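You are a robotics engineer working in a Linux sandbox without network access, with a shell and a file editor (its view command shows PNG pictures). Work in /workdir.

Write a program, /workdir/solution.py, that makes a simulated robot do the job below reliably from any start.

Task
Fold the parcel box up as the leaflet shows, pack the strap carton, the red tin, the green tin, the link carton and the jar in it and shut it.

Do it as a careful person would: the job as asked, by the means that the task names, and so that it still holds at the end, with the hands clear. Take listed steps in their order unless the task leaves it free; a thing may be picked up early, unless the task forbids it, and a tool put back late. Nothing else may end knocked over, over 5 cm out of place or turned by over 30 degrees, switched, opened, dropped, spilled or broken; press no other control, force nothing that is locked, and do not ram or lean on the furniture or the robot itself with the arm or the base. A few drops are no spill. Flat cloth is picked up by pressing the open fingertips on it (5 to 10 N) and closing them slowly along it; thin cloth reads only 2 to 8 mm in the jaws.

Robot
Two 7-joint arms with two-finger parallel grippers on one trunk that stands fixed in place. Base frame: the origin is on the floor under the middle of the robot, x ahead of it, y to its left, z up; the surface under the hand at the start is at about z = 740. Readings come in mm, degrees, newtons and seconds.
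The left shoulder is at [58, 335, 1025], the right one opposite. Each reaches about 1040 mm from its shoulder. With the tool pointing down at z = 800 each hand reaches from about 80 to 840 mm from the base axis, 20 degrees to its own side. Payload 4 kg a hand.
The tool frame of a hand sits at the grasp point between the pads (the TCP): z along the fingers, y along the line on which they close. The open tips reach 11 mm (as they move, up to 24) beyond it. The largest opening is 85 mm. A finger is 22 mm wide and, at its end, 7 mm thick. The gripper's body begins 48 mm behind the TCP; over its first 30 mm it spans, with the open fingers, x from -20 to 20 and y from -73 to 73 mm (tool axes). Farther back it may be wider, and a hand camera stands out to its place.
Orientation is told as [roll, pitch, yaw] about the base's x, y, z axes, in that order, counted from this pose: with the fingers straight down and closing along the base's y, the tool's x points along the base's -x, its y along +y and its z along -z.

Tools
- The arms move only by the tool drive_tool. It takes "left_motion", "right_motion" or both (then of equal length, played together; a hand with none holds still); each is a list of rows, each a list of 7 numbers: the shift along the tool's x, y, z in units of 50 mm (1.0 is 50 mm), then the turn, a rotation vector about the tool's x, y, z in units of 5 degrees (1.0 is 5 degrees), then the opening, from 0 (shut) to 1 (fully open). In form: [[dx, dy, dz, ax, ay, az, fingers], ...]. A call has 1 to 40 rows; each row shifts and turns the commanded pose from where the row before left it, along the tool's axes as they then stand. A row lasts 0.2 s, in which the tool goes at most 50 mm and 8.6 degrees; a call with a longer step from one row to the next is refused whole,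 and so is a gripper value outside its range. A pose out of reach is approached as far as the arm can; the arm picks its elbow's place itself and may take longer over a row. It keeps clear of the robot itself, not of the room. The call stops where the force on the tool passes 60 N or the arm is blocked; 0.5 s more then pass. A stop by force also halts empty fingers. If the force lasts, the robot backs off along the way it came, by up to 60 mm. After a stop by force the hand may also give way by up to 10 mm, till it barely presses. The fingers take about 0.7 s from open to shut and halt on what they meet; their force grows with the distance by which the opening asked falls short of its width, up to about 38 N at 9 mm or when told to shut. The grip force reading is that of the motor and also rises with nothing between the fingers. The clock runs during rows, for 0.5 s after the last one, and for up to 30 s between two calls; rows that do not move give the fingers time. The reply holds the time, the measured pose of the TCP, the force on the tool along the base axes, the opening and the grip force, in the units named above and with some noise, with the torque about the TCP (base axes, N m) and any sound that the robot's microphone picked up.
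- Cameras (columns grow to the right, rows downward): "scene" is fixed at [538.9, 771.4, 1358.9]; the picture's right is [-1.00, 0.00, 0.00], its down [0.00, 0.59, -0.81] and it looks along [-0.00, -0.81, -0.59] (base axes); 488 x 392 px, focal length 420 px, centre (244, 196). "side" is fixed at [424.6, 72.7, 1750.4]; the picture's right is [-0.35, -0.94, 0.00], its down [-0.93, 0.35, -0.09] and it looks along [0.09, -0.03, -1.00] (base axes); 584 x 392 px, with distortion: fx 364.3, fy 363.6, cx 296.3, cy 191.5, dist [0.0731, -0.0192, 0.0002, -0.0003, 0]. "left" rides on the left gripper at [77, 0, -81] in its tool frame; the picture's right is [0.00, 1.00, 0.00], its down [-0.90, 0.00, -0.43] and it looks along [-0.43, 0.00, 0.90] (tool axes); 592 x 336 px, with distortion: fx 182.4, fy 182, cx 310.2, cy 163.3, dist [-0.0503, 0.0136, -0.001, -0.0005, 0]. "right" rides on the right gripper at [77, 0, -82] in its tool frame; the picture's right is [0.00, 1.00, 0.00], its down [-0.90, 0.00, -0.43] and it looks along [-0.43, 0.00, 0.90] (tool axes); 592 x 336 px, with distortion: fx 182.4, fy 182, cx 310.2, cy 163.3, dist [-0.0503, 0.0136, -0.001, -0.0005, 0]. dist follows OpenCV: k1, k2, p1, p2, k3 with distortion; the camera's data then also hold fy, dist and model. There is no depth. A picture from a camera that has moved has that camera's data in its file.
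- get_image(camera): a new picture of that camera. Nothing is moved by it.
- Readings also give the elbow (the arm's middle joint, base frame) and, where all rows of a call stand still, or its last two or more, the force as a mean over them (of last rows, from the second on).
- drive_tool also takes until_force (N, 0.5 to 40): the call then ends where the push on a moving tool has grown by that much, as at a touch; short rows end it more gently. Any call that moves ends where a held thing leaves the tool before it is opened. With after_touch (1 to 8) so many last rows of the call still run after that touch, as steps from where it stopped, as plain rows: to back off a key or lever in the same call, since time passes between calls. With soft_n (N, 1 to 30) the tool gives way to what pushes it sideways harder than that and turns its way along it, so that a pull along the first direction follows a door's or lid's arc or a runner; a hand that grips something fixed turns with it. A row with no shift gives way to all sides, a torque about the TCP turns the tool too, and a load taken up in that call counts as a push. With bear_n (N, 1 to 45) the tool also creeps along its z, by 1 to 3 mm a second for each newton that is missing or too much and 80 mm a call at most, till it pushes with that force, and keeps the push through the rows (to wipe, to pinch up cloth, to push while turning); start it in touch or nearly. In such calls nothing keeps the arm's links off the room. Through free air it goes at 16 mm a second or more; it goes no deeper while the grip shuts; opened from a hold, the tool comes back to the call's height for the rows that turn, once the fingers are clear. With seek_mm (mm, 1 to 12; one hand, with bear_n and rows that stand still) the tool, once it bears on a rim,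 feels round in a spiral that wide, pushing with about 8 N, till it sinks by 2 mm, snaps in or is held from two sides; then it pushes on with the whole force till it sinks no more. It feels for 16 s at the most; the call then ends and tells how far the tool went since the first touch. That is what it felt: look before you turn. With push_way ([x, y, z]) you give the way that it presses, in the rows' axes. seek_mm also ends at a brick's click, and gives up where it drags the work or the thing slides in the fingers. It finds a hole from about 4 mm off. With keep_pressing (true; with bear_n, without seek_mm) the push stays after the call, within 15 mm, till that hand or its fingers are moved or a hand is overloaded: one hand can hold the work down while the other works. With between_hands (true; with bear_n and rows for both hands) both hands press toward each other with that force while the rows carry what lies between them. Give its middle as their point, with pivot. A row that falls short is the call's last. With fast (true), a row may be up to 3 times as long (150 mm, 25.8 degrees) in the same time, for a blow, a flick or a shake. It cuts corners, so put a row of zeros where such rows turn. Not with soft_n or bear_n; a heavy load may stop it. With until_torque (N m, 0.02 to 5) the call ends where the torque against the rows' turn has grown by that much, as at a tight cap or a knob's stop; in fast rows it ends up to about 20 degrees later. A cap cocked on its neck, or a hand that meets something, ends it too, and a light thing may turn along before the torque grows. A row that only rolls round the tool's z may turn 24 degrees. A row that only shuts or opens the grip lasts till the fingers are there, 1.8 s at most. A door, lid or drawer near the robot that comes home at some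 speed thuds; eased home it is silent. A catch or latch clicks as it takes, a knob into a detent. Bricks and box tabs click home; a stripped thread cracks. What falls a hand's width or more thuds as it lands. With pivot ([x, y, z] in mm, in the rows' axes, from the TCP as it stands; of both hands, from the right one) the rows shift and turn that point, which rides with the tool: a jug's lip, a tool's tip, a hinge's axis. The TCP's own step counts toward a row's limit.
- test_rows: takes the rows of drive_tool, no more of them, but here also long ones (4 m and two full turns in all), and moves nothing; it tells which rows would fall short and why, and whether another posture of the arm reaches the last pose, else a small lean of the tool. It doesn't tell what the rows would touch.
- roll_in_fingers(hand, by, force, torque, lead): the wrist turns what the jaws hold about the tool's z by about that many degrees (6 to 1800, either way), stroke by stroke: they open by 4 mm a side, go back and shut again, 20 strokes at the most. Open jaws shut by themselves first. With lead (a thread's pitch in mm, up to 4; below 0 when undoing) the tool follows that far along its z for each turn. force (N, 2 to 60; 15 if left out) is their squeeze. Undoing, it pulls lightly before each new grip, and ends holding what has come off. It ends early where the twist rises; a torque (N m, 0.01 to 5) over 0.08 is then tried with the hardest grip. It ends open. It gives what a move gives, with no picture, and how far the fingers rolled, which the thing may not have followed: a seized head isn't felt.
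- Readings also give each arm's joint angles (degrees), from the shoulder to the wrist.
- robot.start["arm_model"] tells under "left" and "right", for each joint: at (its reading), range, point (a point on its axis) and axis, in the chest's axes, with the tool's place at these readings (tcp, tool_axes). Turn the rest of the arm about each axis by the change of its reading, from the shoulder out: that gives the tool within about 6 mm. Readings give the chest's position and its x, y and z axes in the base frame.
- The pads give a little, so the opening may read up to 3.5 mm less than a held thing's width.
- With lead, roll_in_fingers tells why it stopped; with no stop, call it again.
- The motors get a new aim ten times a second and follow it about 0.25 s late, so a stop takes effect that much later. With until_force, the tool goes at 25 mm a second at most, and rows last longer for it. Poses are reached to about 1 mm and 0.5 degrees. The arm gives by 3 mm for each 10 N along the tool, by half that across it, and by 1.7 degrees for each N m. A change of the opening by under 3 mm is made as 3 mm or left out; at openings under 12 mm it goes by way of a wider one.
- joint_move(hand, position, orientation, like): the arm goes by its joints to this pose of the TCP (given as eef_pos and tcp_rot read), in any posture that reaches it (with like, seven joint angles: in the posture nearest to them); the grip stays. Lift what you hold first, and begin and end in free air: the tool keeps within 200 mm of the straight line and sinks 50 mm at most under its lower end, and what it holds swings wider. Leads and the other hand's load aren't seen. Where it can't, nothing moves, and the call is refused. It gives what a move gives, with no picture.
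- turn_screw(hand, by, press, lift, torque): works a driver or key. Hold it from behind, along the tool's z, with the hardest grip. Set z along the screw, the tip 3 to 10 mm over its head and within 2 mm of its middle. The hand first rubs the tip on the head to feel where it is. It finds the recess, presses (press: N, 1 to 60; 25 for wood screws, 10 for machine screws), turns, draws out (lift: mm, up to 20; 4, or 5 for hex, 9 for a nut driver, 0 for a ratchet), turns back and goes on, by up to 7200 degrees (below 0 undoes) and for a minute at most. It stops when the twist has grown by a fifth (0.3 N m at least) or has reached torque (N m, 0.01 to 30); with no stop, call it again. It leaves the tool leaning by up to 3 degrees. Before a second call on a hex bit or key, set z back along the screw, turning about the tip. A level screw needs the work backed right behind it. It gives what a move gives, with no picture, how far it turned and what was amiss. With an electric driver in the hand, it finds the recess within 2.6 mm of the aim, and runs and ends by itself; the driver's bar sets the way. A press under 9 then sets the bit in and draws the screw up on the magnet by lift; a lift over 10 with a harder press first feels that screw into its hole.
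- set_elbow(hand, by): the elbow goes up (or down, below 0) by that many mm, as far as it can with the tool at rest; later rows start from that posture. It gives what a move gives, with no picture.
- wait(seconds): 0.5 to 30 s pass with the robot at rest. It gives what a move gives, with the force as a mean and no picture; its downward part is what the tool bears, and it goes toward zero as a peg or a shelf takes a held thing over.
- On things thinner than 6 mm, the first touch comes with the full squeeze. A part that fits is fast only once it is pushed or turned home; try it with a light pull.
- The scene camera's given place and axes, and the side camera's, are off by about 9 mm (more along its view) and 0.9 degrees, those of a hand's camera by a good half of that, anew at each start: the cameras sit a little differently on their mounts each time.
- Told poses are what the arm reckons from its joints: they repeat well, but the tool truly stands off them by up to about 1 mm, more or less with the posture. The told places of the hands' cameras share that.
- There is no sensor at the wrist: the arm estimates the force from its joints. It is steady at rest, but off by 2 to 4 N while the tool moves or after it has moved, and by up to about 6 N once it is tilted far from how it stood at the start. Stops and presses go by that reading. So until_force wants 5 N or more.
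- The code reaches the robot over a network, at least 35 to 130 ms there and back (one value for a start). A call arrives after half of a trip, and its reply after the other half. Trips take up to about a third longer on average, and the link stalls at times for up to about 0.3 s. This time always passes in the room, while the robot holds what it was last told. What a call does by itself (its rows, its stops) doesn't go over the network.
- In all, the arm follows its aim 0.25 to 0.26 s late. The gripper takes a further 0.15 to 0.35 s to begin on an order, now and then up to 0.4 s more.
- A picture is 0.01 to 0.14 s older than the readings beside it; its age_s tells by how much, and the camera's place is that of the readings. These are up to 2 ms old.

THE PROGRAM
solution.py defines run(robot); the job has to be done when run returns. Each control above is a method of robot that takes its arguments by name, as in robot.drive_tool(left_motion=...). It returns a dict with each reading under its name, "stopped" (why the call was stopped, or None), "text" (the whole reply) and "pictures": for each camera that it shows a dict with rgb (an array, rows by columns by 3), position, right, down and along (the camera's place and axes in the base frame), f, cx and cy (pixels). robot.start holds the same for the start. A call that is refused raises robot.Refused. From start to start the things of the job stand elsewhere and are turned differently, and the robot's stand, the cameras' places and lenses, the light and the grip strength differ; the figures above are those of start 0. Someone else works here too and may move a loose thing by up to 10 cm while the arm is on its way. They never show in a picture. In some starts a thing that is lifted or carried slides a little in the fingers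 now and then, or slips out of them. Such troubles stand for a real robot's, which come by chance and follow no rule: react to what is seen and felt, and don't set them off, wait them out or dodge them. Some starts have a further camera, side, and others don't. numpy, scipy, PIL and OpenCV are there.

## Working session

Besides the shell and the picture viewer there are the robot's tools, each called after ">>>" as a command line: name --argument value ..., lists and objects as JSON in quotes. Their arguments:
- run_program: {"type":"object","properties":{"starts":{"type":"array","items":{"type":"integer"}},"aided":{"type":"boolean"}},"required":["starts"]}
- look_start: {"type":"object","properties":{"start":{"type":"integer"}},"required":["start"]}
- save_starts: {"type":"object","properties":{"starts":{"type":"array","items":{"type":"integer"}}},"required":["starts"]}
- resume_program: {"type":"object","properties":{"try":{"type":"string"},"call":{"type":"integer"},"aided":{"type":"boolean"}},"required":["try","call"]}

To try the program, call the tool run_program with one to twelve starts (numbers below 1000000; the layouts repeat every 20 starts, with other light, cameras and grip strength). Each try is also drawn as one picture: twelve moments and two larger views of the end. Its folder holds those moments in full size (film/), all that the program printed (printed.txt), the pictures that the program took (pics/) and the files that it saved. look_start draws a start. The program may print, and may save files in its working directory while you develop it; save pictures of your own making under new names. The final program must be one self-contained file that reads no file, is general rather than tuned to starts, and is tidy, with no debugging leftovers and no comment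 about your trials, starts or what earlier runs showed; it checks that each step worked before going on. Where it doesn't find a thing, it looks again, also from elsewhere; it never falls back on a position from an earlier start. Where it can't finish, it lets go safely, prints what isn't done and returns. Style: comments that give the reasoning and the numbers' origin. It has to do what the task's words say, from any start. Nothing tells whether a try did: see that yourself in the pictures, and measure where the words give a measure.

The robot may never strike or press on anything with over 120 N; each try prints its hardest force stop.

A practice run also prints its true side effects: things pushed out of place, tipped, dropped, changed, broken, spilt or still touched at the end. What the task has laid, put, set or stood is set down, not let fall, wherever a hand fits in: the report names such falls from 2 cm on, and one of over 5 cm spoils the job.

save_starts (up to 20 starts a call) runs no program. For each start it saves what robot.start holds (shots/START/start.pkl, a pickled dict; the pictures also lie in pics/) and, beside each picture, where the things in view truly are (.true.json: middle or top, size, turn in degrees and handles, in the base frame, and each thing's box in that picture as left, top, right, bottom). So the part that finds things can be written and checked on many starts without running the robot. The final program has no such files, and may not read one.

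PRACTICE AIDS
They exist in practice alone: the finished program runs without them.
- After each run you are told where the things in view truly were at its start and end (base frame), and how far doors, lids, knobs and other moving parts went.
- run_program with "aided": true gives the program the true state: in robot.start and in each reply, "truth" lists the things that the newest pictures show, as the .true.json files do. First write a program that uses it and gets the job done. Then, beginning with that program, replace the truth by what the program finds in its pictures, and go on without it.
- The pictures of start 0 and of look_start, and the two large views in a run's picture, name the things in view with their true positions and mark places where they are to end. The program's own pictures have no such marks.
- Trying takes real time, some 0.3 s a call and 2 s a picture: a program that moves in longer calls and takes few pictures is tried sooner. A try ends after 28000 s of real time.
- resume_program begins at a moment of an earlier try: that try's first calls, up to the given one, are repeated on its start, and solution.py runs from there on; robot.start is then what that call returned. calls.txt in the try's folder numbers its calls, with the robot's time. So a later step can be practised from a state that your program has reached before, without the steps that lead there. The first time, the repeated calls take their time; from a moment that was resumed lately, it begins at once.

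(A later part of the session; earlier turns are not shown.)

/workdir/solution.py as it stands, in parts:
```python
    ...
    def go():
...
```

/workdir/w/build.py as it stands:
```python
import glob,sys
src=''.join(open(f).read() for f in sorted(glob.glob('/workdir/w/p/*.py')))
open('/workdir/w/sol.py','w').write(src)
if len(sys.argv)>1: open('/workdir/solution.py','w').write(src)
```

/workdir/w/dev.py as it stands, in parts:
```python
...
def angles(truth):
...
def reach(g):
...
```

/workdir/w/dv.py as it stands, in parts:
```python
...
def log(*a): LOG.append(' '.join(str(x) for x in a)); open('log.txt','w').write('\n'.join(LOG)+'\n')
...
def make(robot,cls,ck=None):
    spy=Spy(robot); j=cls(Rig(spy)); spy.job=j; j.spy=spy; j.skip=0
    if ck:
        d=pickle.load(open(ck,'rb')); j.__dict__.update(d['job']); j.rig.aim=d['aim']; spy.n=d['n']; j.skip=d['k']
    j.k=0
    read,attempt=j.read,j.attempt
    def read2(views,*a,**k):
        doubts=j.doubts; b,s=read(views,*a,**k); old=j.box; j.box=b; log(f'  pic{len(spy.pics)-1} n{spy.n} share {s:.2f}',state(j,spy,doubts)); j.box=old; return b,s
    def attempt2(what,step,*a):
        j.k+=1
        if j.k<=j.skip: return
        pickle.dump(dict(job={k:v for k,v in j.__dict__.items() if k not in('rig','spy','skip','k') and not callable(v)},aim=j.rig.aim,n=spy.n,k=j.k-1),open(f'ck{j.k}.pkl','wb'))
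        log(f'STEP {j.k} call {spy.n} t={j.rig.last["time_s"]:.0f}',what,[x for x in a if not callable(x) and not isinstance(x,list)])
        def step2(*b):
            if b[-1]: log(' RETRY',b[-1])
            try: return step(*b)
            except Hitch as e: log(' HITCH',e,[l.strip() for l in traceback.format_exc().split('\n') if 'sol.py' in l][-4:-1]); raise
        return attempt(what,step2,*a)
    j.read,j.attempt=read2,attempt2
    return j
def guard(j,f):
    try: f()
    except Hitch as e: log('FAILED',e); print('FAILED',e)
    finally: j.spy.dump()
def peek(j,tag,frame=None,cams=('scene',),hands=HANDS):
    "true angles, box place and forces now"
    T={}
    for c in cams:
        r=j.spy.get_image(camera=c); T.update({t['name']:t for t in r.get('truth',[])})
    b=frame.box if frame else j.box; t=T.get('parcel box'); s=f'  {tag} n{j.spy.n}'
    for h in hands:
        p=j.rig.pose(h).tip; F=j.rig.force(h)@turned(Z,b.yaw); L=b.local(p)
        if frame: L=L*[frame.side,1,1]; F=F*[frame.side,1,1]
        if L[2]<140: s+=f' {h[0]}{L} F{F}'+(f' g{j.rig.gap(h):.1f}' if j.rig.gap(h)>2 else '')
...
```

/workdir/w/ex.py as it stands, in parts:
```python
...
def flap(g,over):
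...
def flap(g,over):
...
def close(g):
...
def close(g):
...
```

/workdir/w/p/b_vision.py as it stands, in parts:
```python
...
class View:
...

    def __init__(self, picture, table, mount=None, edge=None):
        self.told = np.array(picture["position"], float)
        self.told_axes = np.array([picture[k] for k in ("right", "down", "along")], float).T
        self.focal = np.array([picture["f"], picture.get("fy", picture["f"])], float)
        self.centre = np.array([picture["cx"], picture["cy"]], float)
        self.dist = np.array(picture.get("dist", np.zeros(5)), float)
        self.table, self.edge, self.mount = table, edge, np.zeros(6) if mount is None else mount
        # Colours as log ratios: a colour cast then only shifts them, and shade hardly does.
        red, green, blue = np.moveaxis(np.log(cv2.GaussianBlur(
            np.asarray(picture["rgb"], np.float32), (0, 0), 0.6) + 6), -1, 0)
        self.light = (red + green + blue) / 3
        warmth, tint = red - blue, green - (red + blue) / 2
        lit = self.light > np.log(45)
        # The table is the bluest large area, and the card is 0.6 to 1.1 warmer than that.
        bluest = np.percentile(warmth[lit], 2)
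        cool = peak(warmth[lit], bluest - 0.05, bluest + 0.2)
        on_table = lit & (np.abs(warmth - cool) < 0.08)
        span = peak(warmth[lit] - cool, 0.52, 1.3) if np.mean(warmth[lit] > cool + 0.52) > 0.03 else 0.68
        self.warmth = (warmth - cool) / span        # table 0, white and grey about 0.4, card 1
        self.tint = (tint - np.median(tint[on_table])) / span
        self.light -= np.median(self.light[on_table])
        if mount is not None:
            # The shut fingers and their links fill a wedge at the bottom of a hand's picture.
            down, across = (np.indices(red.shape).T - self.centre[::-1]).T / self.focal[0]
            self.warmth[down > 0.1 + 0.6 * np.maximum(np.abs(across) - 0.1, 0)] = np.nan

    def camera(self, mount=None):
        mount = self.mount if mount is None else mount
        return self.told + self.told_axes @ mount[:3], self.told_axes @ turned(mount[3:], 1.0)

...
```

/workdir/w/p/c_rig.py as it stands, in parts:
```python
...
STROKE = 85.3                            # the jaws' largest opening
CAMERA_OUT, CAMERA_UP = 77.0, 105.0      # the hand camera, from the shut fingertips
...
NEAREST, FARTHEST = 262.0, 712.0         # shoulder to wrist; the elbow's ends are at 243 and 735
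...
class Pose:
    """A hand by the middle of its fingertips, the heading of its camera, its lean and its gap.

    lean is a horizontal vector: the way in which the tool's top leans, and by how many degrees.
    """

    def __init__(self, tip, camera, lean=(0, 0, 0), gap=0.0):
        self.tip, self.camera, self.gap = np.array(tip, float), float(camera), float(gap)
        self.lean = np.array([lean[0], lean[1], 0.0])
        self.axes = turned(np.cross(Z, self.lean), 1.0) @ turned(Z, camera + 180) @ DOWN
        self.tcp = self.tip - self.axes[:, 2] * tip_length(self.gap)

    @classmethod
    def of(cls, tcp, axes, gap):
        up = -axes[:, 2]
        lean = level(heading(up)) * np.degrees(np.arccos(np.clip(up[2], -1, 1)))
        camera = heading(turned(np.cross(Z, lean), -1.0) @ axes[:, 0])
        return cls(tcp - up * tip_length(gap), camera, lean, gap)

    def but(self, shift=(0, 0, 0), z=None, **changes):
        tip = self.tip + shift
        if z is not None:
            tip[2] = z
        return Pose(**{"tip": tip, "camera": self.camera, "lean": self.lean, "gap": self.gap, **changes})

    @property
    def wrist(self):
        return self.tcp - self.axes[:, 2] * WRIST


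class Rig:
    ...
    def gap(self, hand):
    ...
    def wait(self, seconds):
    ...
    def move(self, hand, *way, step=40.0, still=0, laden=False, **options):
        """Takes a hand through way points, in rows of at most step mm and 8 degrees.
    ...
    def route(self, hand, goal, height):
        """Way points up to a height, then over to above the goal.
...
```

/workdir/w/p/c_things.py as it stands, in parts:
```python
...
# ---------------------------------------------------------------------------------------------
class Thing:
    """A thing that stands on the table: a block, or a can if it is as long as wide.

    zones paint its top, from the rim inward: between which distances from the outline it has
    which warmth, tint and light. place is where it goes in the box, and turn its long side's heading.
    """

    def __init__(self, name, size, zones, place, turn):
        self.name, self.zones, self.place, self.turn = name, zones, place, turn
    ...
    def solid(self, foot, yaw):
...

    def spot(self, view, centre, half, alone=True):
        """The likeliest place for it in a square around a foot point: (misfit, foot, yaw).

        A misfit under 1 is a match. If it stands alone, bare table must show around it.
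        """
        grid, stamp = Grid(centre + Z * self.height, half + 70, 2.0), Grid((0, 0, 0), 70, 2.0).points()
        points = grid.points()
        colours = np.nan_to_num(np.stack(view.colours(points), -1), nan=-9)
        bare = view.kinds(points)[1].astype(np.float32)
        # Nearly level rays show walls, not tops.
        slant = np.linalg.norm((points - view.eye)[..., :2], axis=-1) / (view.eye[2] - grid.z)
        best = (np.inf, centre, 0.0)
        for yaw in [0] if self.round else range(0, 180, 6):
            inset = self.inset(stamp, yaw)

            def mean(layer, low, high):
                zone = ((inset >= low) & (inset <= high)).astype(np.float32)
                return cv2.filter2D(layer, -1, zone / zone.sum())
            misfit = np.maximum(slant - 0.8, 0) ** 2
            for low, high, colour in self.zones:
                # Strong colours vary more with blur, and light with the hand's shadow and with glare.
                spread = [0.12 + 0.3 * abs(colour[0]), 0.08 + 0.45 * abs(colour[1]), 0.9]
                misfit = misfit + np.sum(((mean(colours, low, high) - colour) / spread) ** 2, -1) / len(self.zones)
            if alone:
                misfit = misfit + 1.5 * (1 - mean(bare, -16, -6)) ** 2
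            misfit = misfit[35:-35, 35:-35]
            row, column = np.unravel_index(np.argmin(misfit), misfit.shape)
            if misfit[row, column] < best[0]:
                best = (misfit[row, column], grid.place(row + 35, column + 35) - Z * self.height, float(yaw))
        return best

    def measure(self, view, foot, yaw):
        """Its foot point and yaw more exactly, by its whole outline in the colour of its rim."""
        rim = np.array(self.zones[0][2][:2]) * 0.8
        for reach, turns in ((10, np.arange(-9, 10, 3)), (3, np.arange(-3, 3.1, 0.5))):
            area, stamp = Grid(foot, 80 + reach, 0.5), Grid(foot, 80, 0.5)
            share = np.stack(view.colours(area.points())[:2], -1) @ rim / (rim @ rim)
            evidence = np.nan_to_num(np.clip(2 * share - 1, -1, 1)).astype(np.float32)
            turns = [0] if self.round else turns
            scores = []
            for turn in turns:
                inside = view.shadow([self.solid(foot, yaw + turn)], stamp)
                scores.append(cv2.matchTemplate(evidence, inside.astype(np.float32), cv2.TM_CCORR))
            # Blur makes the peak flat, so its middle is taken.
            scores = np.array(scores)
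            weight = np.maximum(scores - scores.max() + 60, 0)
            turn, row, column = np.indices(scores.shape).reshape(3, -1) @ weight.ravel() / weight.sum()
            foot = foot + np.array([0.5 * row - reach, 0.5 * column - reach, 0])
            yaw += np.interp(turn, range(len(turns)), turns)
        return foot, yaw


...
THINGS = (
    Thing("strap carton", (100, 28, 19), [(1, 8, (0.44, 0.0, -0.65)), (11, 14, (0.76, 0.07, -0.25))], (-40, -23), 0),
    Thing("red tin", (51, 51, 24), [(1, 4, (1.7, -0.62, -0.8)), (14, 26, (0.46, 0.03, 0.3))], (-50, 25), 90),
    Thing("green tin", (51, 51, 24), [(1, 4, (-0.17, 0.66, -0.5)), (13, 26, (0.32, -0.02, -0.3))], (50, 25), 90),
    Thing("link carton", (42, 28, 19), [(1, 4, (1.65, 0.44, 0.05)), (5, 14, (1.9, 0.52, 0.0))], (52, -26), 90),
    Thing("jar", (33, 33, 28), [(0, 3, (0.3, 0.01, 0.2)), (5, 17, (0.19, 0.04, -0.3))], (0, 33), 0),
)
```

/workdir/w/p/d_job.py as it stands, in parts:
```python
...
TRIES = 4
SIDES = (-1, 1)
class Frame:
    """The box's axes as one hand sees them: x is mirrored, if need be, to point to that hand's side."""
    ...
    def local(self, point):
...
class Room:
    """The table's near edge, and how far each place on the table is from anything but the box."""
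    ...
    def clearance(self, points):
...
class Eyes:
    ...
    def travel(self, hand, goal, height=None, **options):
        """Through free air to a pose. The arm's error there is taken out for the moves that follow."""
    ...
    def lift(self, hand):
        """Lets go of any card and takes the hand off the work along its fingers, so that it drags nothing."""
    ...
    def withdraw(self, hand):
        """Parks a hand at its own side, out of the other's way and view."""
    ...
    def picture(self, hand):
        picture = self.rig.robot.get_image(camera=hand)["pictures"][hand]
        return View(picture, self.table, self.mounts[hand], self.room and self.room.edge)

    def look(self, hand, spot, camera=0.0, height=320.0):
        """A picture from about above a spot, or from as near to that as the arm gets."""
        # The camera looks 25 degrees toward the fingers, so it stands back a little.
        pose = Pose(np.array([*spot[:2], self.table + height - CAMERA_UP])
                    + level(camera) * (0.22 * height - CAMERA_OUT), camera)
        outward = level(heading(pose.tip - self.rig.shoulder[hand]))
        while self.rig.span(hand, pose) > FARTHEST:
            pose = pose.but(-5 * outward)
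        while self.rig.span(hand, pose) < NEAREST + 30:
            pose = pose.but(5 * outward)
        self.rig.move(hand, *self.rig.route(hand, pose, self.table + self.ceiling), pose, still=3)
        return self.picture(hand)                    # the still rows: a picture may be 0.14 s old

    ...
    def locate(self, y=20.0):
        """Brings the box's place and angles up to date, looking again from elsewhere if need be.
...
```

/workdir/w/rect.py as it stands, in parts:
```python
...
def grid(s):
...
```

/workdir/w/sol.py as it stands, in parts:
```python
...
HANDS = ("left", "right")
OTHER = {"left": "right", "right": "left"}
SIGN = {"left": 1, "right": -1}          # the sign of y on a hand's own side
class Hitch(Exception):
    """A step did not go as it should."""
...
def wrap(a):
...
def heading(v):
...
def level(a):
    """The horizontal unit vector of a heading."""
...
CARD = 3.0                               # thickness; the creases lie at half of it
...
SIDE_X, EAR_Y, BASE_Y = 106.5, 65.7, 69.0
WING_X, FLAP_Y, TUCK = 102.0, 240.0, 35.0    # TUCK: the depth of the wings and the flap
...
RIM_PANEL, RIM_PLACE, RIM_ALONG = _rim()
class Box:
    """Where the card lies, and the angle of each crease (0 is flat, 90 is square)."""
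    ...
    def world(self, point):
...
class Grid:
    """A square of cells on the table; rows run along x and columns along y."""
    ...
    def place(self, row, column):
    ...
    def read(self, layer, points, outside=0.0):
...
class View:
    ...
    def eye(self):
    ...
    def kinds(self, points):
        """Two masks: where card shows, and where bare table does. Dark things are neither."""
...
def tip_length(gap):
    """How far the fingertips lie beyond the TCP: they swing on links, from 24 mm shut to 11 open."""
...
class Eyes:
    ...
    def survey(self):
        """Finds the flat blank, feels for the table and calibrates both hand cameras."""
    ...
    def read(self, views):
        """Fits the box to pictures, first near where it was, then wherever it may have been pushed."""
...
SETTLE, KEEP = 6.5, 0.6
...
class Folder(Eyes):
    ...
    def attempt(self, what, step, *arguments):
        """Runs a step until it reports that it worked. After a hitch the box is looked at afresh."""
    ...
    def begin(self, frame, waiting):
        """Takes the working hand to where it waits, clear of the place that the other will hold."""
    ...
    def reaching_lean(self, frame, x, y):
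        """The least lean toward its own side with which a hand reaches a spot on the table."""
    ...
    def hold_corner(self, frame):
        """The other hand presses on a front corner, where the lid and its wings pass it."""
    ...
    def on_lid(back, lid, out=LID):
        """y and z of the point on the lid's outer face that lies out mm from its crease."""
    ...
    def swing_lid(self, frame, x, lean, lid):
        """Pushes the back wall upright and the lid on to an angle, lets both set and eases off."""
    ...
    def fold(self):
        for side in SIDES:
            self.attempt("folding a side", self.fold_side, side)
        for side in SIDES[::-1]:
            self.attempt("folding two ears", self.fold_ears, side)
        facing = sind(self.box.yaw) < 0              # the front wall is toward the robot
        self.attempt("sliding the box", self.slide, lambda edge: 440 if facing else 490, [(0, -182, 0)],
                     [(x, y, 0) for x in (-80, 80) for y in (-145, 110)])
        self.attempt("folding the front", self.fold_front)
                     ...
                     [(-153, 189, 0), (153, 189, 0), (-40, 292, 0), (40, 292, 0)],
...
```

```bash
cd /workdir/w; python3 - <<'E'
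s=open('p/c_things.py').read()
old=s[s.index("        grid, stamp = Grid(centre + Z * self.height"):s.index("    def measure")]
new='''        grid, stamp = Grid(centre + Z * self.height, half + 70, 2.0), Grid((0, 0, 0), 70, 2.0).points()
        points = grid.points()
        colours = np.nan_to_num(np.stack(view.colours(points), -1), nan=-9)
        # Strong colours vary more with blur, and light with the hand's shadow and with glare.
        errors = [np.minimum(np.sum(((colours - (warmth, tint, light)) / (
            0.14 + 0.35 * abs(warmth), 0.1 + 0.5 * abs(tint), 1.3)) ** 2, -1), 3).astype(np.float32)
            for _, _, (warmth, tint, light) in self.zones]
        bare = view.kinds(points)[1].astype(np.float32)
        # Nearly level rays show walls, not tops.
        slant = np.linalg.norm((points - view.eye)[..., :2], axis=-1) / (view.eye[2] - grid.z)
        best = (np.inf, centre, 0.0)
        for yaw in [0] if self.round else range(0, 180, 6):
            inset = self.inset(stamp, yaw)
            rim, middle, around = (zone / zone.sum() for low, high, *_ in (*self.zones, (-14, -5))
                                   for zone in [((inset >= low) & (inset <= high)).astype(np.float32)])
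            contrast = cv2.filter2D(colours[..., 2], -1, middle - rim) - self.zones[1][2][2] + self.zones[0][2][2]
            misfit = (0.5 * cv2.filter2D(errors[0], -1, rim) + 0.5 * cv2.filter2D(errors[1], -1, middle)
                      + 2 * contrast ** 2 + alone * 2 * (1 - cv2.filter2D(bare, -1, around)) ** 2
                      + np.maximum(slant - 0.8, 0) ** 2)[35:-35, 35:-35]
            row, column = np.unravel_index(np.argmin(misfit), misfit.shape)
            if misfit[row, column] < best[0]:
                best = (float(misfit[row, column]), grid.place(row + 35, column + 35) - Z * self.height, float(yaw))
        return best

'''
s=s.replace(old,new).replace("((10, np.arange(-9, 10, 3)), (3, np.arange(-3, 3.1, 0.5)))","((12, np.arange(-20, 21, 4)), (3, np.arange(-4, 4.1, 0.5)))")
s=s.replace("(0.3, 0.01, 0.2)), (5, 17, (0.19, 0.04, -0.3))","(0.3, 0.01, 0.15)), (5, 17, (0.18, 0.04, -0.3))")
open('p/c_things.py','w').write(s)
E
python3 build.py; time python3 t7.py | sed 's/np.float64//g; s/array//g'
```

```text
('green tin', np.False_) 6 med [0.51 0.   1.06 0.  ] max [0.54 2.   2.15 0.  ] false [(1.84, '102', 15, ([ 615., -251.])), (1.9, '409', 16, ([ 751., -257.]))] missed []
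('green tin', np.True_) 7 med [0.21 2.03 1.08 0.  ] max [0.43 3.25 2.49 0.  ] false [(1.71, '204', 8, ([500., 396.])), (1.74, '204', 13, ([ 688., -251.]))] missed []
('jar', np.False_) 6 med [0.44 2.41 1.53 0.  ] max [0.64 2.83 1.87 0.  ] false [(0.81, '308', 10, ([460., 259.])), (0.82, '204', 15, ([ 501., -398.]))] missed []
('jar', np.True_) 5 med [0.11 1.55 1.92 0.  ] max [0.14 3.46 2.62 0.  ] false [(0.59, '510', 9, ([485., 463.])), (0.65, '510', 8, ([435., 420.]))] missed []
('link carton', np.False_) 6 med [0.24 0.   0.97 0.2 ] max [0.4  2.83 1.78 0.97] false [(0.77, '613', 16, ([ 355., -180.])), (2.49, '204', 16, ([ 780., -259.]))] missed []
('link carton', np.True_) 8 med [0.11 1.98 1.35 1.21] max [0.65 7.14 1.97 2.82] false [(1.61, '308', 9, ([441., 549.])), (1.75, '308', 8, ([419., 626.]))] missed []
('red tin', np.False_) 6 med [0.43 0.   1.   0.  ] max [0.66 2.   1.69 0.  ] false [(1.75, '613', 15, ([ 421., -156.])), (1.89, '510', 15, ([ 445., -310.]))] missed []
('red tin', np.True_) 7 med [0.49 2.43 0.97 0.  ] max [1.83 8.63 3.37 0.  ] false [(1.88, '102', 12, ([ 498., -279.])), (1.97, '613', 12, ([ 425., -156.]))] missed []
('strap carton', np.False_) 6 med [0.33 0.   0.73 0.5 ] max [0.53 0.   1.31 1.02] false [(1.16, '204', 14, ([ 355., -181.])), (1.22, '613', 15, ([ 259., -258.]))] missed []
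('strap carton', np.True_) 8 med [0.13 1.38 2.17 0.41] max [0.25 2.8  3.63 1.75] false [(0.96, '308', 9, ([657., 327.])), (1.0, '613', 9, ([703., 472.]))] missed []
real	1m7.163s
user	1m6.086s
sys	0m1.716s
```

```bash
cd /workdir/w; ls ../runs/037* ../runs/038* | head -30 | tr '\n' ' '; for r in 037 038; do echo "== $r"; cat ../runs/$r*/solution.py 2>/dev/null | cut -c1-220; done
```

```text
../runs/037_start17: calls.txt film film.png pics printed.txt solution.py  ../runs/038_start17: calls.txt film film.png pics printed.txt solution.py == 037
import sys; sys.path.insert(0,'/workdir/w')
from ex import *
def run(robot):
    g=Ex(robot); d=load(g,'backup'); g.frame(d['c']+d['B']@[2,-1,0],rot(Z,-97))
    shutZ(g)
== 038
import sys; sys.path.insert(0,'/workdir/w')
from ex import *
def run(robot):
    g=Ex(robot); refit(g)
    press(g)
```

```bash
cd /workdir/w; awk '/^def (shutZ|press|tuck|corner|lidpt|stage)/{p=1} /^def /{if($0!~/^def (shutZ|press|tuck|corner|lidpt|stage)/)p=0} p' ex.py | cut -c1-240; cut -c1-200 ../runs/037*/printed.txt | head -40
```

```text
def shutZ(g):
    w,h='right','left'; R=ori(0); o=('Flap','Lid','B','Lw','Rw'); cams=('scene','side')
    def V(yf,yb,z): return ((0,(yf+yb)/2,z),R,(yb-yf)/85.3)
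    turn(g,w,*V(110,195,220)); g.mv(w,V(110,195,125),step=15)
    def back(Bd,Ld,r): p=chain(Bd,Ld,r); return V(p[0]-85,p[0],p[1])
    for a in ((70,8,112),(88,10,112),(90,30,100),(90,45,90),(90,58,78),(90,68,66)):
        g.mv(w,back(*a),step=8); g.look(a,w,cams,o)
    for a in ((-70,5,69),(-60,5,69),(-53,5,69),(-53,5,63),(-54,5,57),(-58,5,52),(-70,5,50),(-75,5,47)):
        g.mv(w,V(*a),step=3,still=2); g.look(a,w,cams,o)
    save(g,'tucked',c=g.c,B=g.B)
    for z in (55,70,110): g.mv(w,V(-75,5,z),step=4); g.look(z,w,cams,o)
    g.mv(h,((-115,-35,60),ori(180,20,180)),((-170,-35,100),ori(180,20,180)),step=20); g.wait(20); g.look('end',w,cams,o)

def shutZ(g):
    w,h='right','left'; R=ori(0); RC=ori(90,1.5,270); o=('Flap','Lid','B','Lw','Rw'); cams=('scene','side')
    def at(p,dy=0,dz=0): return ((0,p[0]+11+dy,p[1]+dz),RC,0)
    g.mv(w,at((225,200)),at((225,85)))
    g.mv(w,at((195,95)),at((165,122)),at((130,143)),at((95,154)),at((60,158)),*[at(chain(Bd,Ld,116)) for Bd,Ld in ((90,25),(90,45),(90,64))],step=8); g.look('ajar',w,cams,o)
    g.wait(6); g.mv(w,*[at(chain(Bd,Ld,116)) for Bd,Ld in ((90,45),(80,38),(65,35),(50,30))],at((130,220)),step=8); g.look('rest',w,cams,o)
    save(g,'upright',c=g.c,B=g.B)
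    def V(yf,yb,z): return ((0,(yf+yb)/2,z),R,(yb-yf)/85.3)
    turn(g,w,*V(35,120,220)); g.mv(w,V(35,120,146),step=15)
    def back(Bd,Ld,r): p=chain(Bd,Ld,r); return V(p[0]-85,p[0],p[1])
    for a in ((65,38,112),(80,38,110),(90,40,100),(90,50,88),(90,60,76),(90,68,66)):
        g.mv(w,back(*a),step=8); g.look(a,w,cams,o)
    for a in ((-70,5,69),(-60,5,69),(-53,5,69),(-53,5,63),(-54,5,57),(-58,5,52),(-70,5,50),(-75,5,47)):
        g.mv(w,V(*a),step=3,still=2); g.look(a,w,cams,o)
    save(g,'tucked',c=g.c,B=g.B)
    for z in (55,70,110): g.mv(w,V(-75,5,z),step=4); g.look(z,w,cams,o)
    g.mv(h,((-115,-35,60),ori(180,20,180)),((-170,-35,100),ori(180,20,180)),step=20); g.wait(20); g.look('end',w,cams,o)

def press(g):
    w='right'; R=ori(0); o=('Flap','Lid','B','Lw','Rw'); cams=('scene','side')
    g.mv(w,((0,-45,90),R,0),still=3)
    for z in (60,52,47,44,41):
        g.mv(w,((0,-45,z),R,0),step=3,still=2); g.look(z,w,cams,o)
    g.wait(6)
    for z in (48,70,150): g.mv(w,((0,-45,z),R,0),step=4); g.look(z,w,cams,o)
    g.wait(30); g.look('end',w,cams,o); g.pic('right')
ajar 252 [ -0.8 -22.4 100.4] F [2.2 0.9 3.3] g 0.0 | [ 1. -1.  2.] -98.0 0 Lw=92 Flap=68 Lid=61
rest 256 [ -0.  142.5 223.9] F [-0.1 -0.3  1.4] g 0.0 | [ 1. -1.  2.] -98.0 0 Flap=68 Lw=92 Lid=34
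CHECKPOINT upright 037_start17 256
(65, 38, 112) 261 [ -0.8  22.2 153.6] F [ 0.2 -1.9  1.2] g 85.1 | [ 1. -1.  2.] -98.0 0 Flap=68 Lid=38 Lw=92 Rw=94
(80, 38, 110) 264 [ -0.8 -15.6 144.6] F [ 0.1 -2.5  3.2] g 85.1 | [ 1. -1.  2.] -98.0 0 Flap=68 Lw=92 Lid=44
(90, 40, 100) 267 [ -1.  -35.7 125.1] F [ 0.5 -1.8  0.6] g 85.1 | [ 1. -1.  2.] -98.0 0 Flap=68 Lw=92 Lid=51
(90, 50, 88) 270 [ -0.5 -39.3 105.6] F [0.6 0.4 3.1] g 85.1 | [ 1. -1.  2.] -98.0 0 Flap=68 Lw=92 Lid=55
(90, 60, 76) 273 [ -1.  -37.4  87.2] F [-1.4 -0.1  2.9] g 85.1 | [ 1. -1.  2.] -98.0 0 Flap=68 Lw=92 Lid=59
(90, 68, 66) 276 [ -1.5 -33.   74.7] F [-1.2 -1.4  3.5] g 85.1 | [ 1. -1.  1.] -98.0 0 Flap=68 Lw=92 Lid=63
(-70, 5, 69) 279 [ -0.6 -27.   75.2] F [-1.3  3.9  5.3] g 77.2 | [ 1. -2.  1.] -99.0 0 Flap=85 Lid=60 Lw=92 Rw=94
(-60, 5, 69) 282 [ -0.2 -24.5  73.6] F [-0.8 -0.5  4.6] g 65.7 | [ 1. -2.  1.] -99.0 0 Flap=100 Lid=64 Lw=93 Rw=94
(-53, 5, 69) 285 [ -0.3 -21.2  74.3] F [-0.4 -0.1  4.3] g 58.1 | [ 1. -2.  1.] -99.0 0 Flap=116 Lid=64 Lw=93 Rw=94
(-53, 5, 63) 288 [ -0.1 -21.   71.9] F [ 2.2 -2.8 12.3] g 58.4 | [ 1. -2.  1.] -99.0 0 Flap=116 Lid=68 Lw=95 Rw=94
(-54, 5, 57) 291 [ -0.6 -21.7  63.5] F [ 1.3 -3.4  9.7] g 61.1 | [ 1. -2.  1.] -99.0 0 Flap=109 Lid=78 Lw=100 B=85
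(-58, 5, 52) 294 [ -0.9 -24.3  58.7] F [ 1.8 -1.4  9.2] g 64.4 | [ 1. -2.  1.] -99.0 0 Lid=82 Flap=99 Lw=104
(-70, 5, 50) 297 [ -1.  -29.6  56.5] F [1.6 1.  8.3] g 75.9 | [ 1. -2.  1.] -99.0 0 Flap=91 Lid=83 Lw=106
(-75, 5, 47) 300 [ -0.9 -32.1  54.3] F [2.3 0.3 9.4] g 80.9 | [ 1. -2.  1.] -99.0 0 Flap=91 Lid=85 Lw=110
CHECKPOINT tucked 037_start17 300
55 303 [ -1.1 -33.9  58. ] F [1.7 0.6 0.9] g 79.9 | [ 1. -2.  2.] -99.0 0 Flap=91 Lid=85 Lw=110
70 306 [ -1.1 -34.5  73.5] F [0.5 0.2 1.7] g 79.9 | [ 1. -2.  2.] -99.0 0 Flap=91 Lid=85 Lw=110
110 309 [ -0.8 -33.8 113.8] F [ 1.7 -0.9  1.8] g 79.9 | [ 1. -2.  2.] -99.0 0 Lw=109 Lid=85 Flap=91
end 313 [ -0.8 -33.6 113.5] F [ 1.2 -0.3  1.9] g 79.9 | [ 1. -2.  1.] -99.0 0 Flap=91 Lid=85 Lw=94
```

```bash
cd /workdir/w; grep -n "def mv" -A14 ex.py dev.py | cut -c1-200 | head -40; grep -n "def tip\|def chain\|def tipl\|TIP" ex.py dev.py | cut -c1-220 | head; cut -c1-200 ../runs/038*/printed.txt | head -20
```

```text
ex.py:13:    def mv(s,h,*way,**kw): return s.go(**{h:[s.W(*w) for w in way]},**kw)
ex.py-14-    def look(s,tag,h=None,cams=('scene',),only=None):
ex.py-15-        A={}; b=None
ex.py-16-        for c in cams:
ex.py-17-            s.pic(c); A.update(angles(s.truth)); b=([t for t in s.truth if t['name']=='parcel box']+[b])[0]
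ex.py-18-        print(tag,s.n,*( [s.tip(h),'F',s.B.T@s.force(h),'g',s.last[h+'_finger_gap']] if h else []),'|',b and (s.B.T@(np.array(b['centre'])-s.c)).round(0),b and b['yaw'],b and b['tilt'],' '.jo
ex.py-19-    def wait(s,t): s.last=s.r.wait(seconds=t); s.n+=1
ex.py-20-def ori(cam,tilt=0,lean=None):
ex.py-21-    "tool down, camera toward box direction cam (deg), top leaning by tilt toward box direction lean"
ex.py-22-    R=rot(Z,cam+180)@R0
ex.py-23-    return R if not tilt else rot([-sind(lean),cosd(lean),0],tilt)@R
ex.py-24-HAND={-1:'left',1:'right'}
ex.py-25-def out(s): return 0 if s>0 else 180
ex.py-26-def up(g,h,z=120):
ex.py-27-    p,R=g.cmd[h]; g.go(**{h:[(np.array([p[0],p[1],740+z+24]),R)]})
ex.py:3:def tipr(g):
ex.py:11:    def tip(s,h):
ex.py:329:def chain(Bd,Ld,r=128):
refit [372.  10. 740.] -99.0
60 6 [ -0.4 -45.6  60.5] F [ 0.6 -3.1  3.5] g 0.0 | [0. 0. 1.] -99.0 0 Flap=90 Lid=87 Lw=93 Rw=94 B=86
52 9 [ -0.4 -46.1  52.7] F [ 0.4 -2.9  3.4] g 0.0 | [0. 0. 1.] -99.0 0 Flap=89 Lid=90 Lw=92 Rw=94 B=87
47 12 [ -0.7 -46.1  48. ] F [ 0.1 -2.2  4.9] g 0.0 | [0. 0. 1.] -99.0 0 Flap=87 Lid=92 Lw=92 Rw=94 B=87
44 15 [ -0.1 -45.9  44.6] F [ 0.5 -2.2  4.9] g 0.0 | [0. 0. 1.] -99.0 0 Flap=86 Lid=94 Lw=92 Rw=94 B=87
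41 18 [ -0.2 -45.9  41.8] F [ 1.2 -2.3  5.5] g 0.0 | [0. 0. 1.] -99.0 0 Flap=85 Lid=95 Lw=92 Rw=94 B=87
48 22 [  0.6 -45.9  48. ] F [ 0.9 -1.7  2. ] g 0.0 | [0. 0. 1.] -99.0 0 Flap=85 Lid=95 Rw=94 Lw=92 B=87
70 25 [ -0.9 -45.5  70.3] F [ 1.3 -1.5  1.4] g 0.0 | [0. 0. 1.] -99.0 0 Flap=85 Lid=95 Lw=92 Rw=94 B=87
150 28 [ -0.5 -45.6 150.5] F [ 2.4 -2.7  1. ] g 0.0 | [0. 0. 1.] -99.0 0 Lw=92 Lid=95 Flap=85 Rw=94
end 31 [ -0.5 -45.6 150.3] F [ 2.6 -2.7  1. ] g 0.0 | [0. 0. 1.] -99.0 0 Lw=92 Lid=95 Flap=85 Rw=94
```

```bash
cd /workdir/w; sed -n 3,12p ex.py | cut -c1-220; sed -n 329,332p ex.py; python3 -c "
from sol import *; print([round(tip_length(g),1) for g in (0,20,40,58,65,75,85)])"
```

```text
def tipr(g):
    # four-bar: 57 mm link, pad half-gap = 42.6 g
    y=42.6*g+9.6; return 24.1-(np.sqrt(66.6**2-9.6**2)-np.sqrt(66.6**2-y*y))*13.1/(np.sqrt(66.6**2-9.6**2)-np.sqrt(66.6**2-52.2**2))
SHORT={'left side':'Ls','right side':'Rs','left front ear':'Lf','left back ear':'Lb','right front ear':'Rf','right back ear':'Rb','front wall':'F','wall top':'T','inner wall':'I','back wall':'B','lid':'Lid','lid flap':'F
class Ex(Rig):
    def frame(s,c,B): s.c,s.B=c,B
    def W(s,p,R,g=0): 
        R=s.B@R; return (s.c+s.B@np.array(p,float)-R[:,2]*tipr(g),R,g)
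    def tip(s,h):
        p,R=s.pose(h); return s.B.T@(p+R[:,2]*tipr(s.g[h])-s.c)
def chain(Bd,Ld,r=128):
    H=np.array([69+43*cosd(Bd),1.5+43*sind(Bd)]); a=Bd+Ld
    return H+r*np.array([cosd(a),sind(a)])+1.5*np.array([sind(a),-cosd(a)])
def close(g):
[np.float64(24.1), np.float64(22.9), np.float64(20.8), np.float64(17.9), np.float64(16.5), np.float64(14.0), np.float64(11.0)]
```

```bash
cd /workdir/w; python3 - <<'E'
s=open('p/b_vision.py').read()
s=s.replace("def __init__(self, picture, table, mount=None, edge=None):","def __init__(self, picture, table, mount=None, edge=None, gap=0.0):")
old=s[s.index("            # The shut fingers and their links fill"):s.index("    def camera(self")]
new='''            # Each finger, 114 mm from the lens, fills half a wedge at the bottom of a hand's picture.
            down, across = (np.indices(red.shape).T - self.centre[::-1]).T / self.focal[0]
            beyond = np.abs(across) - gap / 2 / 114
            self.warmth[(down > 0.1 + 0.6 * np.maximum(beyond - 0.1, 0)) & ((beyond > -0.04) | (down > 0.6))] = np.nan

'''
s=s.replace(old,new); open('p/b_vision.py','w').write(s)
s=open('p/d_job.py').read()
s=s.replace("self.room and self.room.edge)","self.room and self.room.edge, self.rig.gap(hand))")
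s=s.replace("def look(self, hand, spot, camera=0.0, height=320.0):","def look(self, hand, spot, camera=0.0, height=320.0, gap=0.0):").replace("(0.22 * height - CAMERA_OUT), camera)","(0.22 * height - CAMERA_OUT), camera, gap=gap)")
open('p/d_job.py','w').write(s)
s=open('p/c_rig.py').read()
s=s.replace('''    @property
    def wrist(self):''','''    def opened(self, gap):
        """The same place of the hand, with another gap."""
        return Pose.of(self.tcp, self.axes, gap)

    @property
    def wrist(self):''')
open('p/c_rig.py','w').write(s)
E
cat > p/f_pack.py <<'E'


# ---------------------------------------------------------------------------------------------
# Packing and shutting.
# ---------------------------------------------------------------------------------------------
BITE = 14.0                              # the fingertips go this far down from a thing's top
SQUEEZE = 12.0                           # asked that much narrower than a thing, the grip is at its hardest
CARRY = 58.0                             # a carried thing's foot: 13 mm over the walls, in case it slides
HOVER = 75.0                             # the fingertips' height for a close look


def hull(pose):
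    """Points on the lowest faces of the fingers, of the gripper's body and of the camera."""
    tips = tip_length(pose.gap)
    points = [(x, s * (pose.gap / 2 + out), tips) for x in (-11, 11) for s in SIDES for out in (0, 14)]
    points += [(x, y, -48) for x in (-20, 20) for y in np.linspace(-73, 73, 7)]
    points += [(x, y, -70) for x in (-35, 50, 75, 100) for y in (-30, 0, 30)]
    return pose.tcp + np.array(points) @ pose.axes.T


def headroom(pose, obstacles):
    """How close a hand passes to any of some points on its way straight down to a pose."""
    apart = hull(pose)[:, None] - obstacles
    apart[..., 2] = np.maximum(apart[..., 2], 0)
    return np.linalg.norm(apart, axis=-1).min()


class Packer(Folder):
    """Packs the things and shuts the lid."""

    def __init__(self, rig):
        super().__init__(rig)
        self.views, self.packed = [], {}

    def overview(self, number):
        """Pictures of the table to both sides of the box; each time they are taken from other places."""
        self.views = []
        for hand in HANDS:
            self.withdraw(OTHER[hand])
            self.views += [self.look(hand, (x, SIGN[hand] * (280 + 60 * (number % 2))),
                                     SIGN[hand] * wrap(camera - 70 * number), 380)
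                           for x, camera in ((300, -90), (480, 0), (660, 0))]
        self.room = Room(self.views, self.box)

    def in_box(self, thing, view):
        """Where a picture shows a thing on the box's floor: its foot and yaw, or None."""
        misfit, foot, yaw = thing.spot(view, self.box.world((0, 0, CARD)), 110, alone=False)
        inside = np.all(np.abs(self.box.local(foot)[:2]) < [SIDE_X - 10, BASE_Y - 10])
        return (foot, yaw) if misfit < 1 and inside else None

    def find(self, thing, number):
        """Where a thing stands on the table, as well as the overview tells."""
        for again in range(TRIES):
            if again or number or not self.views:
                self.overview(number + again)
            misfit, foot, yaw = min((thing.spot(view, np.array([*view.eye[:2], self.table]), 300)
                                     for view in self.views), key=lambda found: found[0])
            if misfit < 0.5 + 0.2 * again:
                return foot, yaw
        raise Hitch("it was not found")

    def berth(self, thing):
        return self.box.world((*thing.place, CARD)), self.box.yaw + thing.turn

    def plan(self, thing, foot, yaw, hands=HANDS):
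        """The hand, the camera's heading at the thing and in the box, and the pitch that keeps both in reach."""
        obstacles = np.concatenate([self.box.carry(RIM_PANEL, RIM_PLACE),
                                    *[other.solid(*found) for other, found in self.packed.items()]])

        def cost(hand, foot, camera, pitch, margin):
            pose = thing.grip(foot, camera, pitch, margin)
            spans = [self.rig.span(hand, pose.but(Z * z)) for z in (0, HOVER)]
            roll = abs(wrap(camera - heading(pose.wrist - self.rig.shoulder[hand])))
            return (20 * max(0, NEAREST - min(spans), max(spans) - FARTHEST) + 0.03 * roll + max(0, roll - 140)
                    + 5 * max(0, margin - headroom(pose, obstacles)))
        berth, turn = self.berth(thing)
        options = []
        for hand in hands:
            for pitch in (0, -7, 7, -14, 14):
                put = min((cost(hand, berth, camera, pitch, 5), camera) for camera in (turn, turn + 180))
                for camera in range(0, 360, 15) if thing.round else (yaw, yaw + 180):
                    fingers = foot + np.outer(SIDES, level(camera + 90)) * (thing.width / 2 + 22)
                    crowding = 3 * max(0, 14 - self.room.clearance(fingers).min())
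                    options.append((put[0] + cost(hand, foot, camera, pitch, 12) + crowding + 2 * abs(pitch)
                                    + 30 * (SIGN[hand] * foot[1] < 0), hand, camera, put[1] - turn, pitch))
        return min(options)[1:]

    def pick(self, thing, foot, yaw):
        """Grips a thing after a close look. Gives the hand, and the flip and pitch that it will have in the box."""
        for _ in range(TRIES):
            hand, camera, flip, pitch = self.plan(thing, foot, yaw)
            self.withdraw(OTHER[hand])
            self.lift(hand)
            self.travel(hand, thing.grip(foot, camera, pitch, 12).but(z=self.table + HOVER))
            self.rig.wait(0.5)
            view, expected = self.picture(hand), (foot, yaw)
            misfit, foot, yaw = thing.spot(view, foot, 130, alone=foot[2] == self.table)
            if misfit > 1:
                raise Hitch("it is no longer where it was")
            foot, yaw = thing.measure(view, foot, yaw)
            turn = 0 if thing.round else wrap(2 * (yaw - expected[1])) / 2
            if np.linalg.norm(foot - expected[0]) < 12 and abs(turn) < 12:
                break
        grip = thing.grip(foot, camera + turn, pitch, 12 if foot[2] == self.table else 5)
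        self.rig.move(hand, grip.but(z=foot[2] + thing.height + 30))
        self.rig.move(hand, grip, step=8, until_force=8)
        if self.rig.last["stopped"]:
            raise Hitch("a finger came down on something")
        grip = thing.grip(foot, camera + turn, pitch, 0)
        self.rig.move(hand, grip.opened(thing.width - SQUEEZE), still=6)
        if not self.holds(hand, thing):
            raise Hitch("the fingers missed it")
        return hand, flip, pitch

    def holds(self, hand, thing):
        """The pads give, so the gap may read up to 3.5 mm too narrow."""
        return -5 < self.rig.gap(hand) - thing.width < 3

    def carry(self, hand, thing, goal):
        """Takes a held thing low and round the open lid to above a pose."""
        start, height = self.rig.aim[hand], self.table + CARRY + thing.height - BITE
        self.rig.move(hand, start.but(z=height), step=15, laden=True)
        x, y, _ = self.box.local(start.tip)
        if y > 40 and abs(x) + y > 190:
            wide = np.copysign(max(abs(x), WING_X + 75), x)
            self.rig.move(hand, *[Pose([*self.box.world((wide, along, 0))[:2], height], start.camera, start.lean, start.gap)
                                  for along in (y, 0)], step=25, laden=True)
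        self.rig.move(hand, *self.rig.route(hand, goal, height), step=25, still=3, laden=True)
        if not self.holds(hand, thing):
            raise Hitch("it slipped out")

    def set_down(self, hand, thing, goal):
        """Lowers a held thing till it stands and lets go. False if it came down on something else."""
        self.rig.move(hand, goal.but(z=self.rig.aim[hand].tip[2]), laden=True)
        self.rig.move(hand, goal.but(-6 * Z), step=5, until_force=7, laden=True)
        here = self.rig.pose(hand)
        # One that slid in the fingers stands early too, but by less than any thing is high.
        if here.tip[2] > goal.tip[2] + 15:
            return False
        self.rig.move(hand, here.opened(thing.width + 10), still=5)
        self.rig.move(hand, here.opened(thing.width + 10).but(z=self.table + HOVER), step=15)
        return True

    def stow(self, thing, number):
        """Finds a thing, carries it over, sets it in its place and looks whether it is there."""
        found = None
        if number:                                   # it may have slipped into the box
            hand = "left" if self.box.origin[1] > 0 else "right"
            found = self.in_box(thing, self.look(hand, self.box.origin, 0, self.ceiling + CAMERA_UP))
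        if not found or np.linalg.norm(found[0] - self.berth(thing)[0]) > 9:
            hand, flip, pitch = self.pick(thing, *found or self.find(thing, number))
            source = self.rig.aim[hand]

            def goal():
                foot, turn = self.berth(thing)
                return thing.grip(foot, turn + flip, pitch, 0).opened(source.gap)
            self.carry(hand, thing, goal())
            box, share = self.read([self.picture(hand)])
            if share > 0.7:
                self.box = Box(box.origin, box.yaw, self.box.angles)
            if not self.set_down(hand, thing, goal()):
                self.carry(hand, thing, source)
                self.set_down(hand, thing, source)
                raise Hitch("its place was not free")
            self.rig.move(hand, self.rig.aim[hand].but(20 * Z, gap=STROKE), still=4)
            found = self.in_box(thing, self.picture(hand))
        if found:
            self.packed[thing] = found
        return bool(found)

    def tilt_lid(self, frame):
        """Sets the crease between the back wall and the lid, which then rests at about 35 degrees."""
        lean = self.reaching_lean(frame, -15, 235)
        self.begin(frame, frame.pose(-15, 200, self.ceiling, 90, (lean, 0)))
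        self.hold_corner(frame)
        self.swing_lid(frame, -15, lean, 64)
        self.locate()

    def tuck_flap(self, frame):
        """One finger pushes the lid down while the other bends the flap in, till it is behind the front wall."""
        def span(front, back, z):
            return frame.pose(0, (front + back) / 2, z, 0, gap=back - front)

        def behind(back, lid, out):
            y, z = self.on_lid(back, lid, out)
            return span(y - STROKE, y, z + 3)
        back, lid = self.box.angles["back"], self.box.angles["lid"]
        first = behind(back - 14, lid - 6, 112).but(z=behind(back, lid, 108).tip[2])
        self.begin(frame, first.but(z=self.table + self.ceiling))
        self.hold_corner(frame)
        self.rig.move(frame.hand, first, step=15)
        # The finger slides toward the crease as the lid comes down, so that the other passes the flap.
        way = [behind(b, max(a, lid + 3), out) for b, a, out in (
            (back + 10, 38, 112), (80, 38, 110), (90, 40, 100), (90, 50, 88), (90, 60, 76), (90, 68, 66))]
        self.rig.move(frame.hand, *way, step=8)
        # The flap then points straight down, 14 mm inside the front wall, and is let go as it enters.
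        for front, z in ((-69, 72), (-59, 72), (-52, 72), (-52, 66), (-53, 60), (-57, 55), (-69, 53)):
            self.rig.move(frame.hand, span(front, 6, z), step=3, still=2)
        self.rig.move(frame.hand, span(-75, 6, 53), span(-75, 6, 110), step=8)
        self.lift(frame.other)
        self.withdraw(frame.other)

    def press_lid(self, frame):
        """Presses the lid home, a little past level, and lets its crease set."""
        self.travel(frame.hand, frame.pose(0, -45, 90, 0), 110)
        self.rig.move(frame.hand, frame.pose(0, -45, 43, 0), step=3, until_force=20)
        self.rig.wait(SETTLE)
        self.rig.move(frame.hand, frame.pose(0, -45, 70, 0), step=4)

    def shut(self, number):
        self.doubts = {"back": (24, 96), "lid": (-9, 99)}
        frame = Frame.of(self.box, "left" if self.box.origin[1] > 0 else "right")
        if self.box.angles["lid"] < 25:
            self.tilt_lid(frame)
            frame = Frame.of(self.box, frame.hand)
        if self.box.angles["lid"] < 75:
            self.tuck_flap(frame)
        self.press_lid(frame)
        self.box.angles.update(back=88, lid=92, flap=88)
        self.locate()
        return self.box.angles["back"] > 80 and self.box.angles["back"] + self.box.angles["lid"] > 174

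    def pack(self):
        if self.box.origin[0] > 600:                 # the front wall is on the far side, at the end of the reach
            self.attempt("sliding the box", self.slide, lambda edge: 540, [(0, 0, 0)],
                         [(x, y, 0) for x in (-100, 100) for y in (-60, 90)])
        for thing in THINGS:
            self.attempt("packing the " + thing.name, self.stow, thing)
        self.attempt("shutting the lid", self.shut)
E
python3 - <<'E'
s=open('/workdir/w/p/c_things.py').read()
s=s.replace('''    def spot(self''','''    def grip(self, foot, camera, pitch, margin):
        """The fingers around it, with a margin to each side, pitched about the line on which they close."""
        return Pose(foot + Z * (self.height - BITE), camera, pitch * level(camera), self.width + 2 * margin)

    def spot(self''')
s=s.replace('''class Thing:''','''BITE = 14.0                              # the fingertips go this far down from a thing's top


class Thing:''')
open('/workdir/w/p/c_things.py','w').write(s)
s=open('/workdir/w/p/f_pack.py').read()
s=s.replace("BITE = 14.0                              # the fingertips go this far down from a thing's top\n","")
open('/workdir/w/p/f_pack.py','w').write(s)
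s=open('/workdir/w/dv.py').read()
s=s.replace("""[x for x in a if not callable(x) and not isinstance(x,list)])""","""[x for x in a if isinstance(x,int)])""")
s=s.replace("    j.read,j.attempt=read2,attempt2\n","""    j.read,j.attempt=read2,attempt2
    if hasattr(j,'packed'): j.packed={[t for t in THINGS if t.name==k.name][0]:v for k,v in j.packed.items()}
    def tr(th,foot,yaw):
        t=spy.T.get(th.name); return f"{foot[:2]} {yaw:.0f}"+(f" err {(foot-t['centre'])[:2]} {0 if th.round else wrap(2*(yaw-t['yaw']))/2:.0f} tilt {t['tilt']} z {t['foot_top_z'][0]-740:.0f}" if t else '')
    if hasattr(j,'find'):
        find,plan,inb=j.find,j.plan,j.in_box
        def find2(th,n): r=find(th,n); log('  find',tr(th,*r)); return r
        def plan2(th,f,y): r=plan(th,f,y); log('  plan',f[:2],r); return r
        def inb2(th,v):
            r=inb(th,v); t=spy.fresh.get(th.name); log(f'  inbox pic{len(spy.pics)-1}',r and tr(th,*r),t and ('off',j.box.local(t['centre'])[:2]-th.place,round(wrap(2*(t['yaw']-j.box.yaw-th.turn))/2)*(not th.round))); return r
        j.find,j.plan,j.in_box=find2,plan2,inb2
        me=Thing.measure
        def me2(th,v,f,y): r=me(th,v,f,y); log(f'  measure pic{len(spy.pics)-1}',tr(th,*r)); return r
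        if not hasattr(Thing,'spied'): Thing.measure=me2; Thing.spied=1
""")
s=s.replace("if k not in('rig','spy','skip','k') and not callable(v)}","if k not in('rig','spy','skip','k') and not callable(v) and k!='views'}")
open('/workdir/w/dv.py','w').write(s)
E
python3 build.py; grep STEP ../runs/063_start14/log.txt | tail -2; tail -2 ../runs/063_start14/calls.txt | cut -c1-100; tail -2 ../runs/063_start14/log.txt | cut -c1-250
```

```text
STEP 10 call 266 t=602 folding the flap []
STEP 11 call 289 t=653 raising the back wall []
314 724.2 s drive_tool
315 724.2 s get_image
STEP 11 call 289 t=653 raising the back wall []
  pic37 n315 share 1.00 box [424.8   6.2] 271.4 err [0.2 0.2] -0.4 back=45(44) lid=0(1)
```

```bash
cd /workdir/w; cat > mk <<'E'
#!/bin/bash
# mk [run ckN [extra python line]] : writes the dev stub
ck=None; pre="j.survey(),"
if [ -n "$1" ]; then ck="'$(ls -d /workdir/runs/$1*)/ck$2.pkl'"; pre=""; grep "^STEP $2 " $(ls -d /workdir/runs/$1*)/log.txt; fi
python3 /workdir/w/build.py
cat > /workdir/solution.py <<F
import sys; sys.path.insert(0,'/workdir/w')
from dv import *
import dv
def run(robot):
    j=make(robot,Packer,$ck)
    $3
    guard(j,lambda:(${pre}j.fold(),j.pack()))
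F
E
chmod +x mk; ./mk 063_start14 11
```

```text
STEP 11 call 289 t=653 raising the back wall []
```

>>> resume_program --try "runs/063_start14" --call 289 --aided true

```text
start 14: the program ran to its end; ended at 1019 s after 170 calls; force stops 0; side effects: none; picture: runs/074_start14/film.png
truly, at the start (base frame, mm): parcel box middle [450.0, 6.0, 741.0], turned -77.0 degrees; strap carton middle [335.0, 326.0, 749.0], turned 93.0 degrees; parcel box inside top [452.0, 7.0, 743.0], turned -77.0 degrees; red tin middle [504.0, 238.0, 752.0], turned -92.0 degrees; green tin middle [542.0, -335.0, 752.0], turned -51.0 degrees; link carton middle [437.0, -252.0, 749.0], turned -9.0 degrees; jar middle [436.0, -362.0, 754.0], turned -96.0 degrees; parcel box left back ear middle [510.0, 151.0, 741.0], turned to 0.0 degrees (shut 90.0, open 0.0); parcel box left lid wing middle [599.0, 161.0, 741.0], turned to 0.0 degrees (shut 90.0, open 0.0); parcel box left side middle [422.0, 131.0, 741.0], turned to 0.0 degrees (shut 90.0, open 0.0); parcel box back wall middle [539.0, 26.0, 741.0], turned to -0.0 degrees (shut 90.0, open 0.0); parcel box lid middle [622.0, 45.0, 741.0], turned to -0.0 degrees (shut 90.0, open 0.0); parcel box lid flap middle [701.0, 63.0, 741.0], turned to 0.0 degrees (shut 90.0, open 0.0); parcel box left front ear middle [331.0, 111.0, 741.0], turned to -0.0 degrees (shut 90.0, open 0.0); parcel box front wall middle [361.0, -14.0, 741.0], turned to -0.0 degrees (shut 90.0, open 0.0); parcel box right front ear middle [388.0, -139.0, 741.0], turned to -0.0 degrees (shut 90.0, open 0.0)
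truly, at the end (base frame, mm): parcel box middle [438.0, 9.0, 741.0], turned -88.0 degrees; strap carton middle [411.0, 47.0, 752.0], turned 92.0 degrees; parcel box inside top [440.0, 9.0, 743.0], turned -88.0 degrees; red tin middle [461.0, 59.0, 755.0], turned -75.0 degrees; green tin middle [463.0, -40.0, 755.0], turned -49.0 degrees; link carton middle [411.0, -44.0, 752.0], turned 2.0 degrees; jar middle [469.0, 12.0, 757.0], turned -4.0 degrees; parcel box lid middle [445.0, 9.0, 783.0], turned to 93.9 degrees (shut 90.0, open 0.0); parcel box left lid wing middle [440.0, 110.0, 767.0], turned to 92.7 degrees (shut 90.0, open 0.0); parcel box wall top middle [372.0, 7.0, 785.0], turned to 88.7 degrees (shut 90.0, open 0.0); parcel box left back ear middle [502.0, 93.0, 763.0], turned to 89.3 degrees (shut 90.0, open 0.0); parcel box left side middle [435.0, 116.0, 763.0], turned to 89.3 degrees (shut 90.0, open 0.0); parcel box back wall middle [508.0, 11.0, 763.0], turned to 87.1 degrees (shut 90.0, open 0.0); parcel box left front ear middle [370.0, 87.0, 763.0], turned to 89.5 degrees (shut 90.0, open 0.0); parcel box lid flap middle [380.0, 7.0, 765.0], turned to 85.7 degrees (shut 90.0, open 0.0); parcel box inner wall middle [376.0, 7.0, 764.0], turned to 90.4 degrees (shut 90.0, open 0.0)
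truly, parts that move: parcel box left back ear turns from 90 (shut) to 0 (open) degrees: 0 at the start, -29.6 to 143.6 on the way, 89.3 at the end; parcel box left lid wing turns from 90 (shut) to 0 (open) degrees: 0 at the start, 0 to 161 on the way, 92.7 at the end; parcel box left side turns from 90 (shut) to 0 (open) degrees: 0 at the start, 0 to 147 on the way, 89.3 at the end; parcel box back wall turns from 90 (shut) to 0 (open) degrees: -0 at the start, -0.2 to 87.1 on the way, 87.1 at the end; parcel box lid turns from 90 (shut) to 0 (open) degrees: -0 at the start, -0.1 to 93.9 on the way, 93.9 at the end; parcel box lid flap turns from 90 (shut) to 0 (open) degrees: 0 at the start, 0 to 128.7 on the way, 85.7 at the end; parcel box left front ear turns from 90 (shut) to 0 (open) degrees: -0 at the start, -29.6 to 141.2 on the way, 89.5 at the end; parcel box front wall turns from 90 (shut) to 0 (open) degrees: -0 at the start, -0 to 90.9 on the way, 89.3 at the end
```

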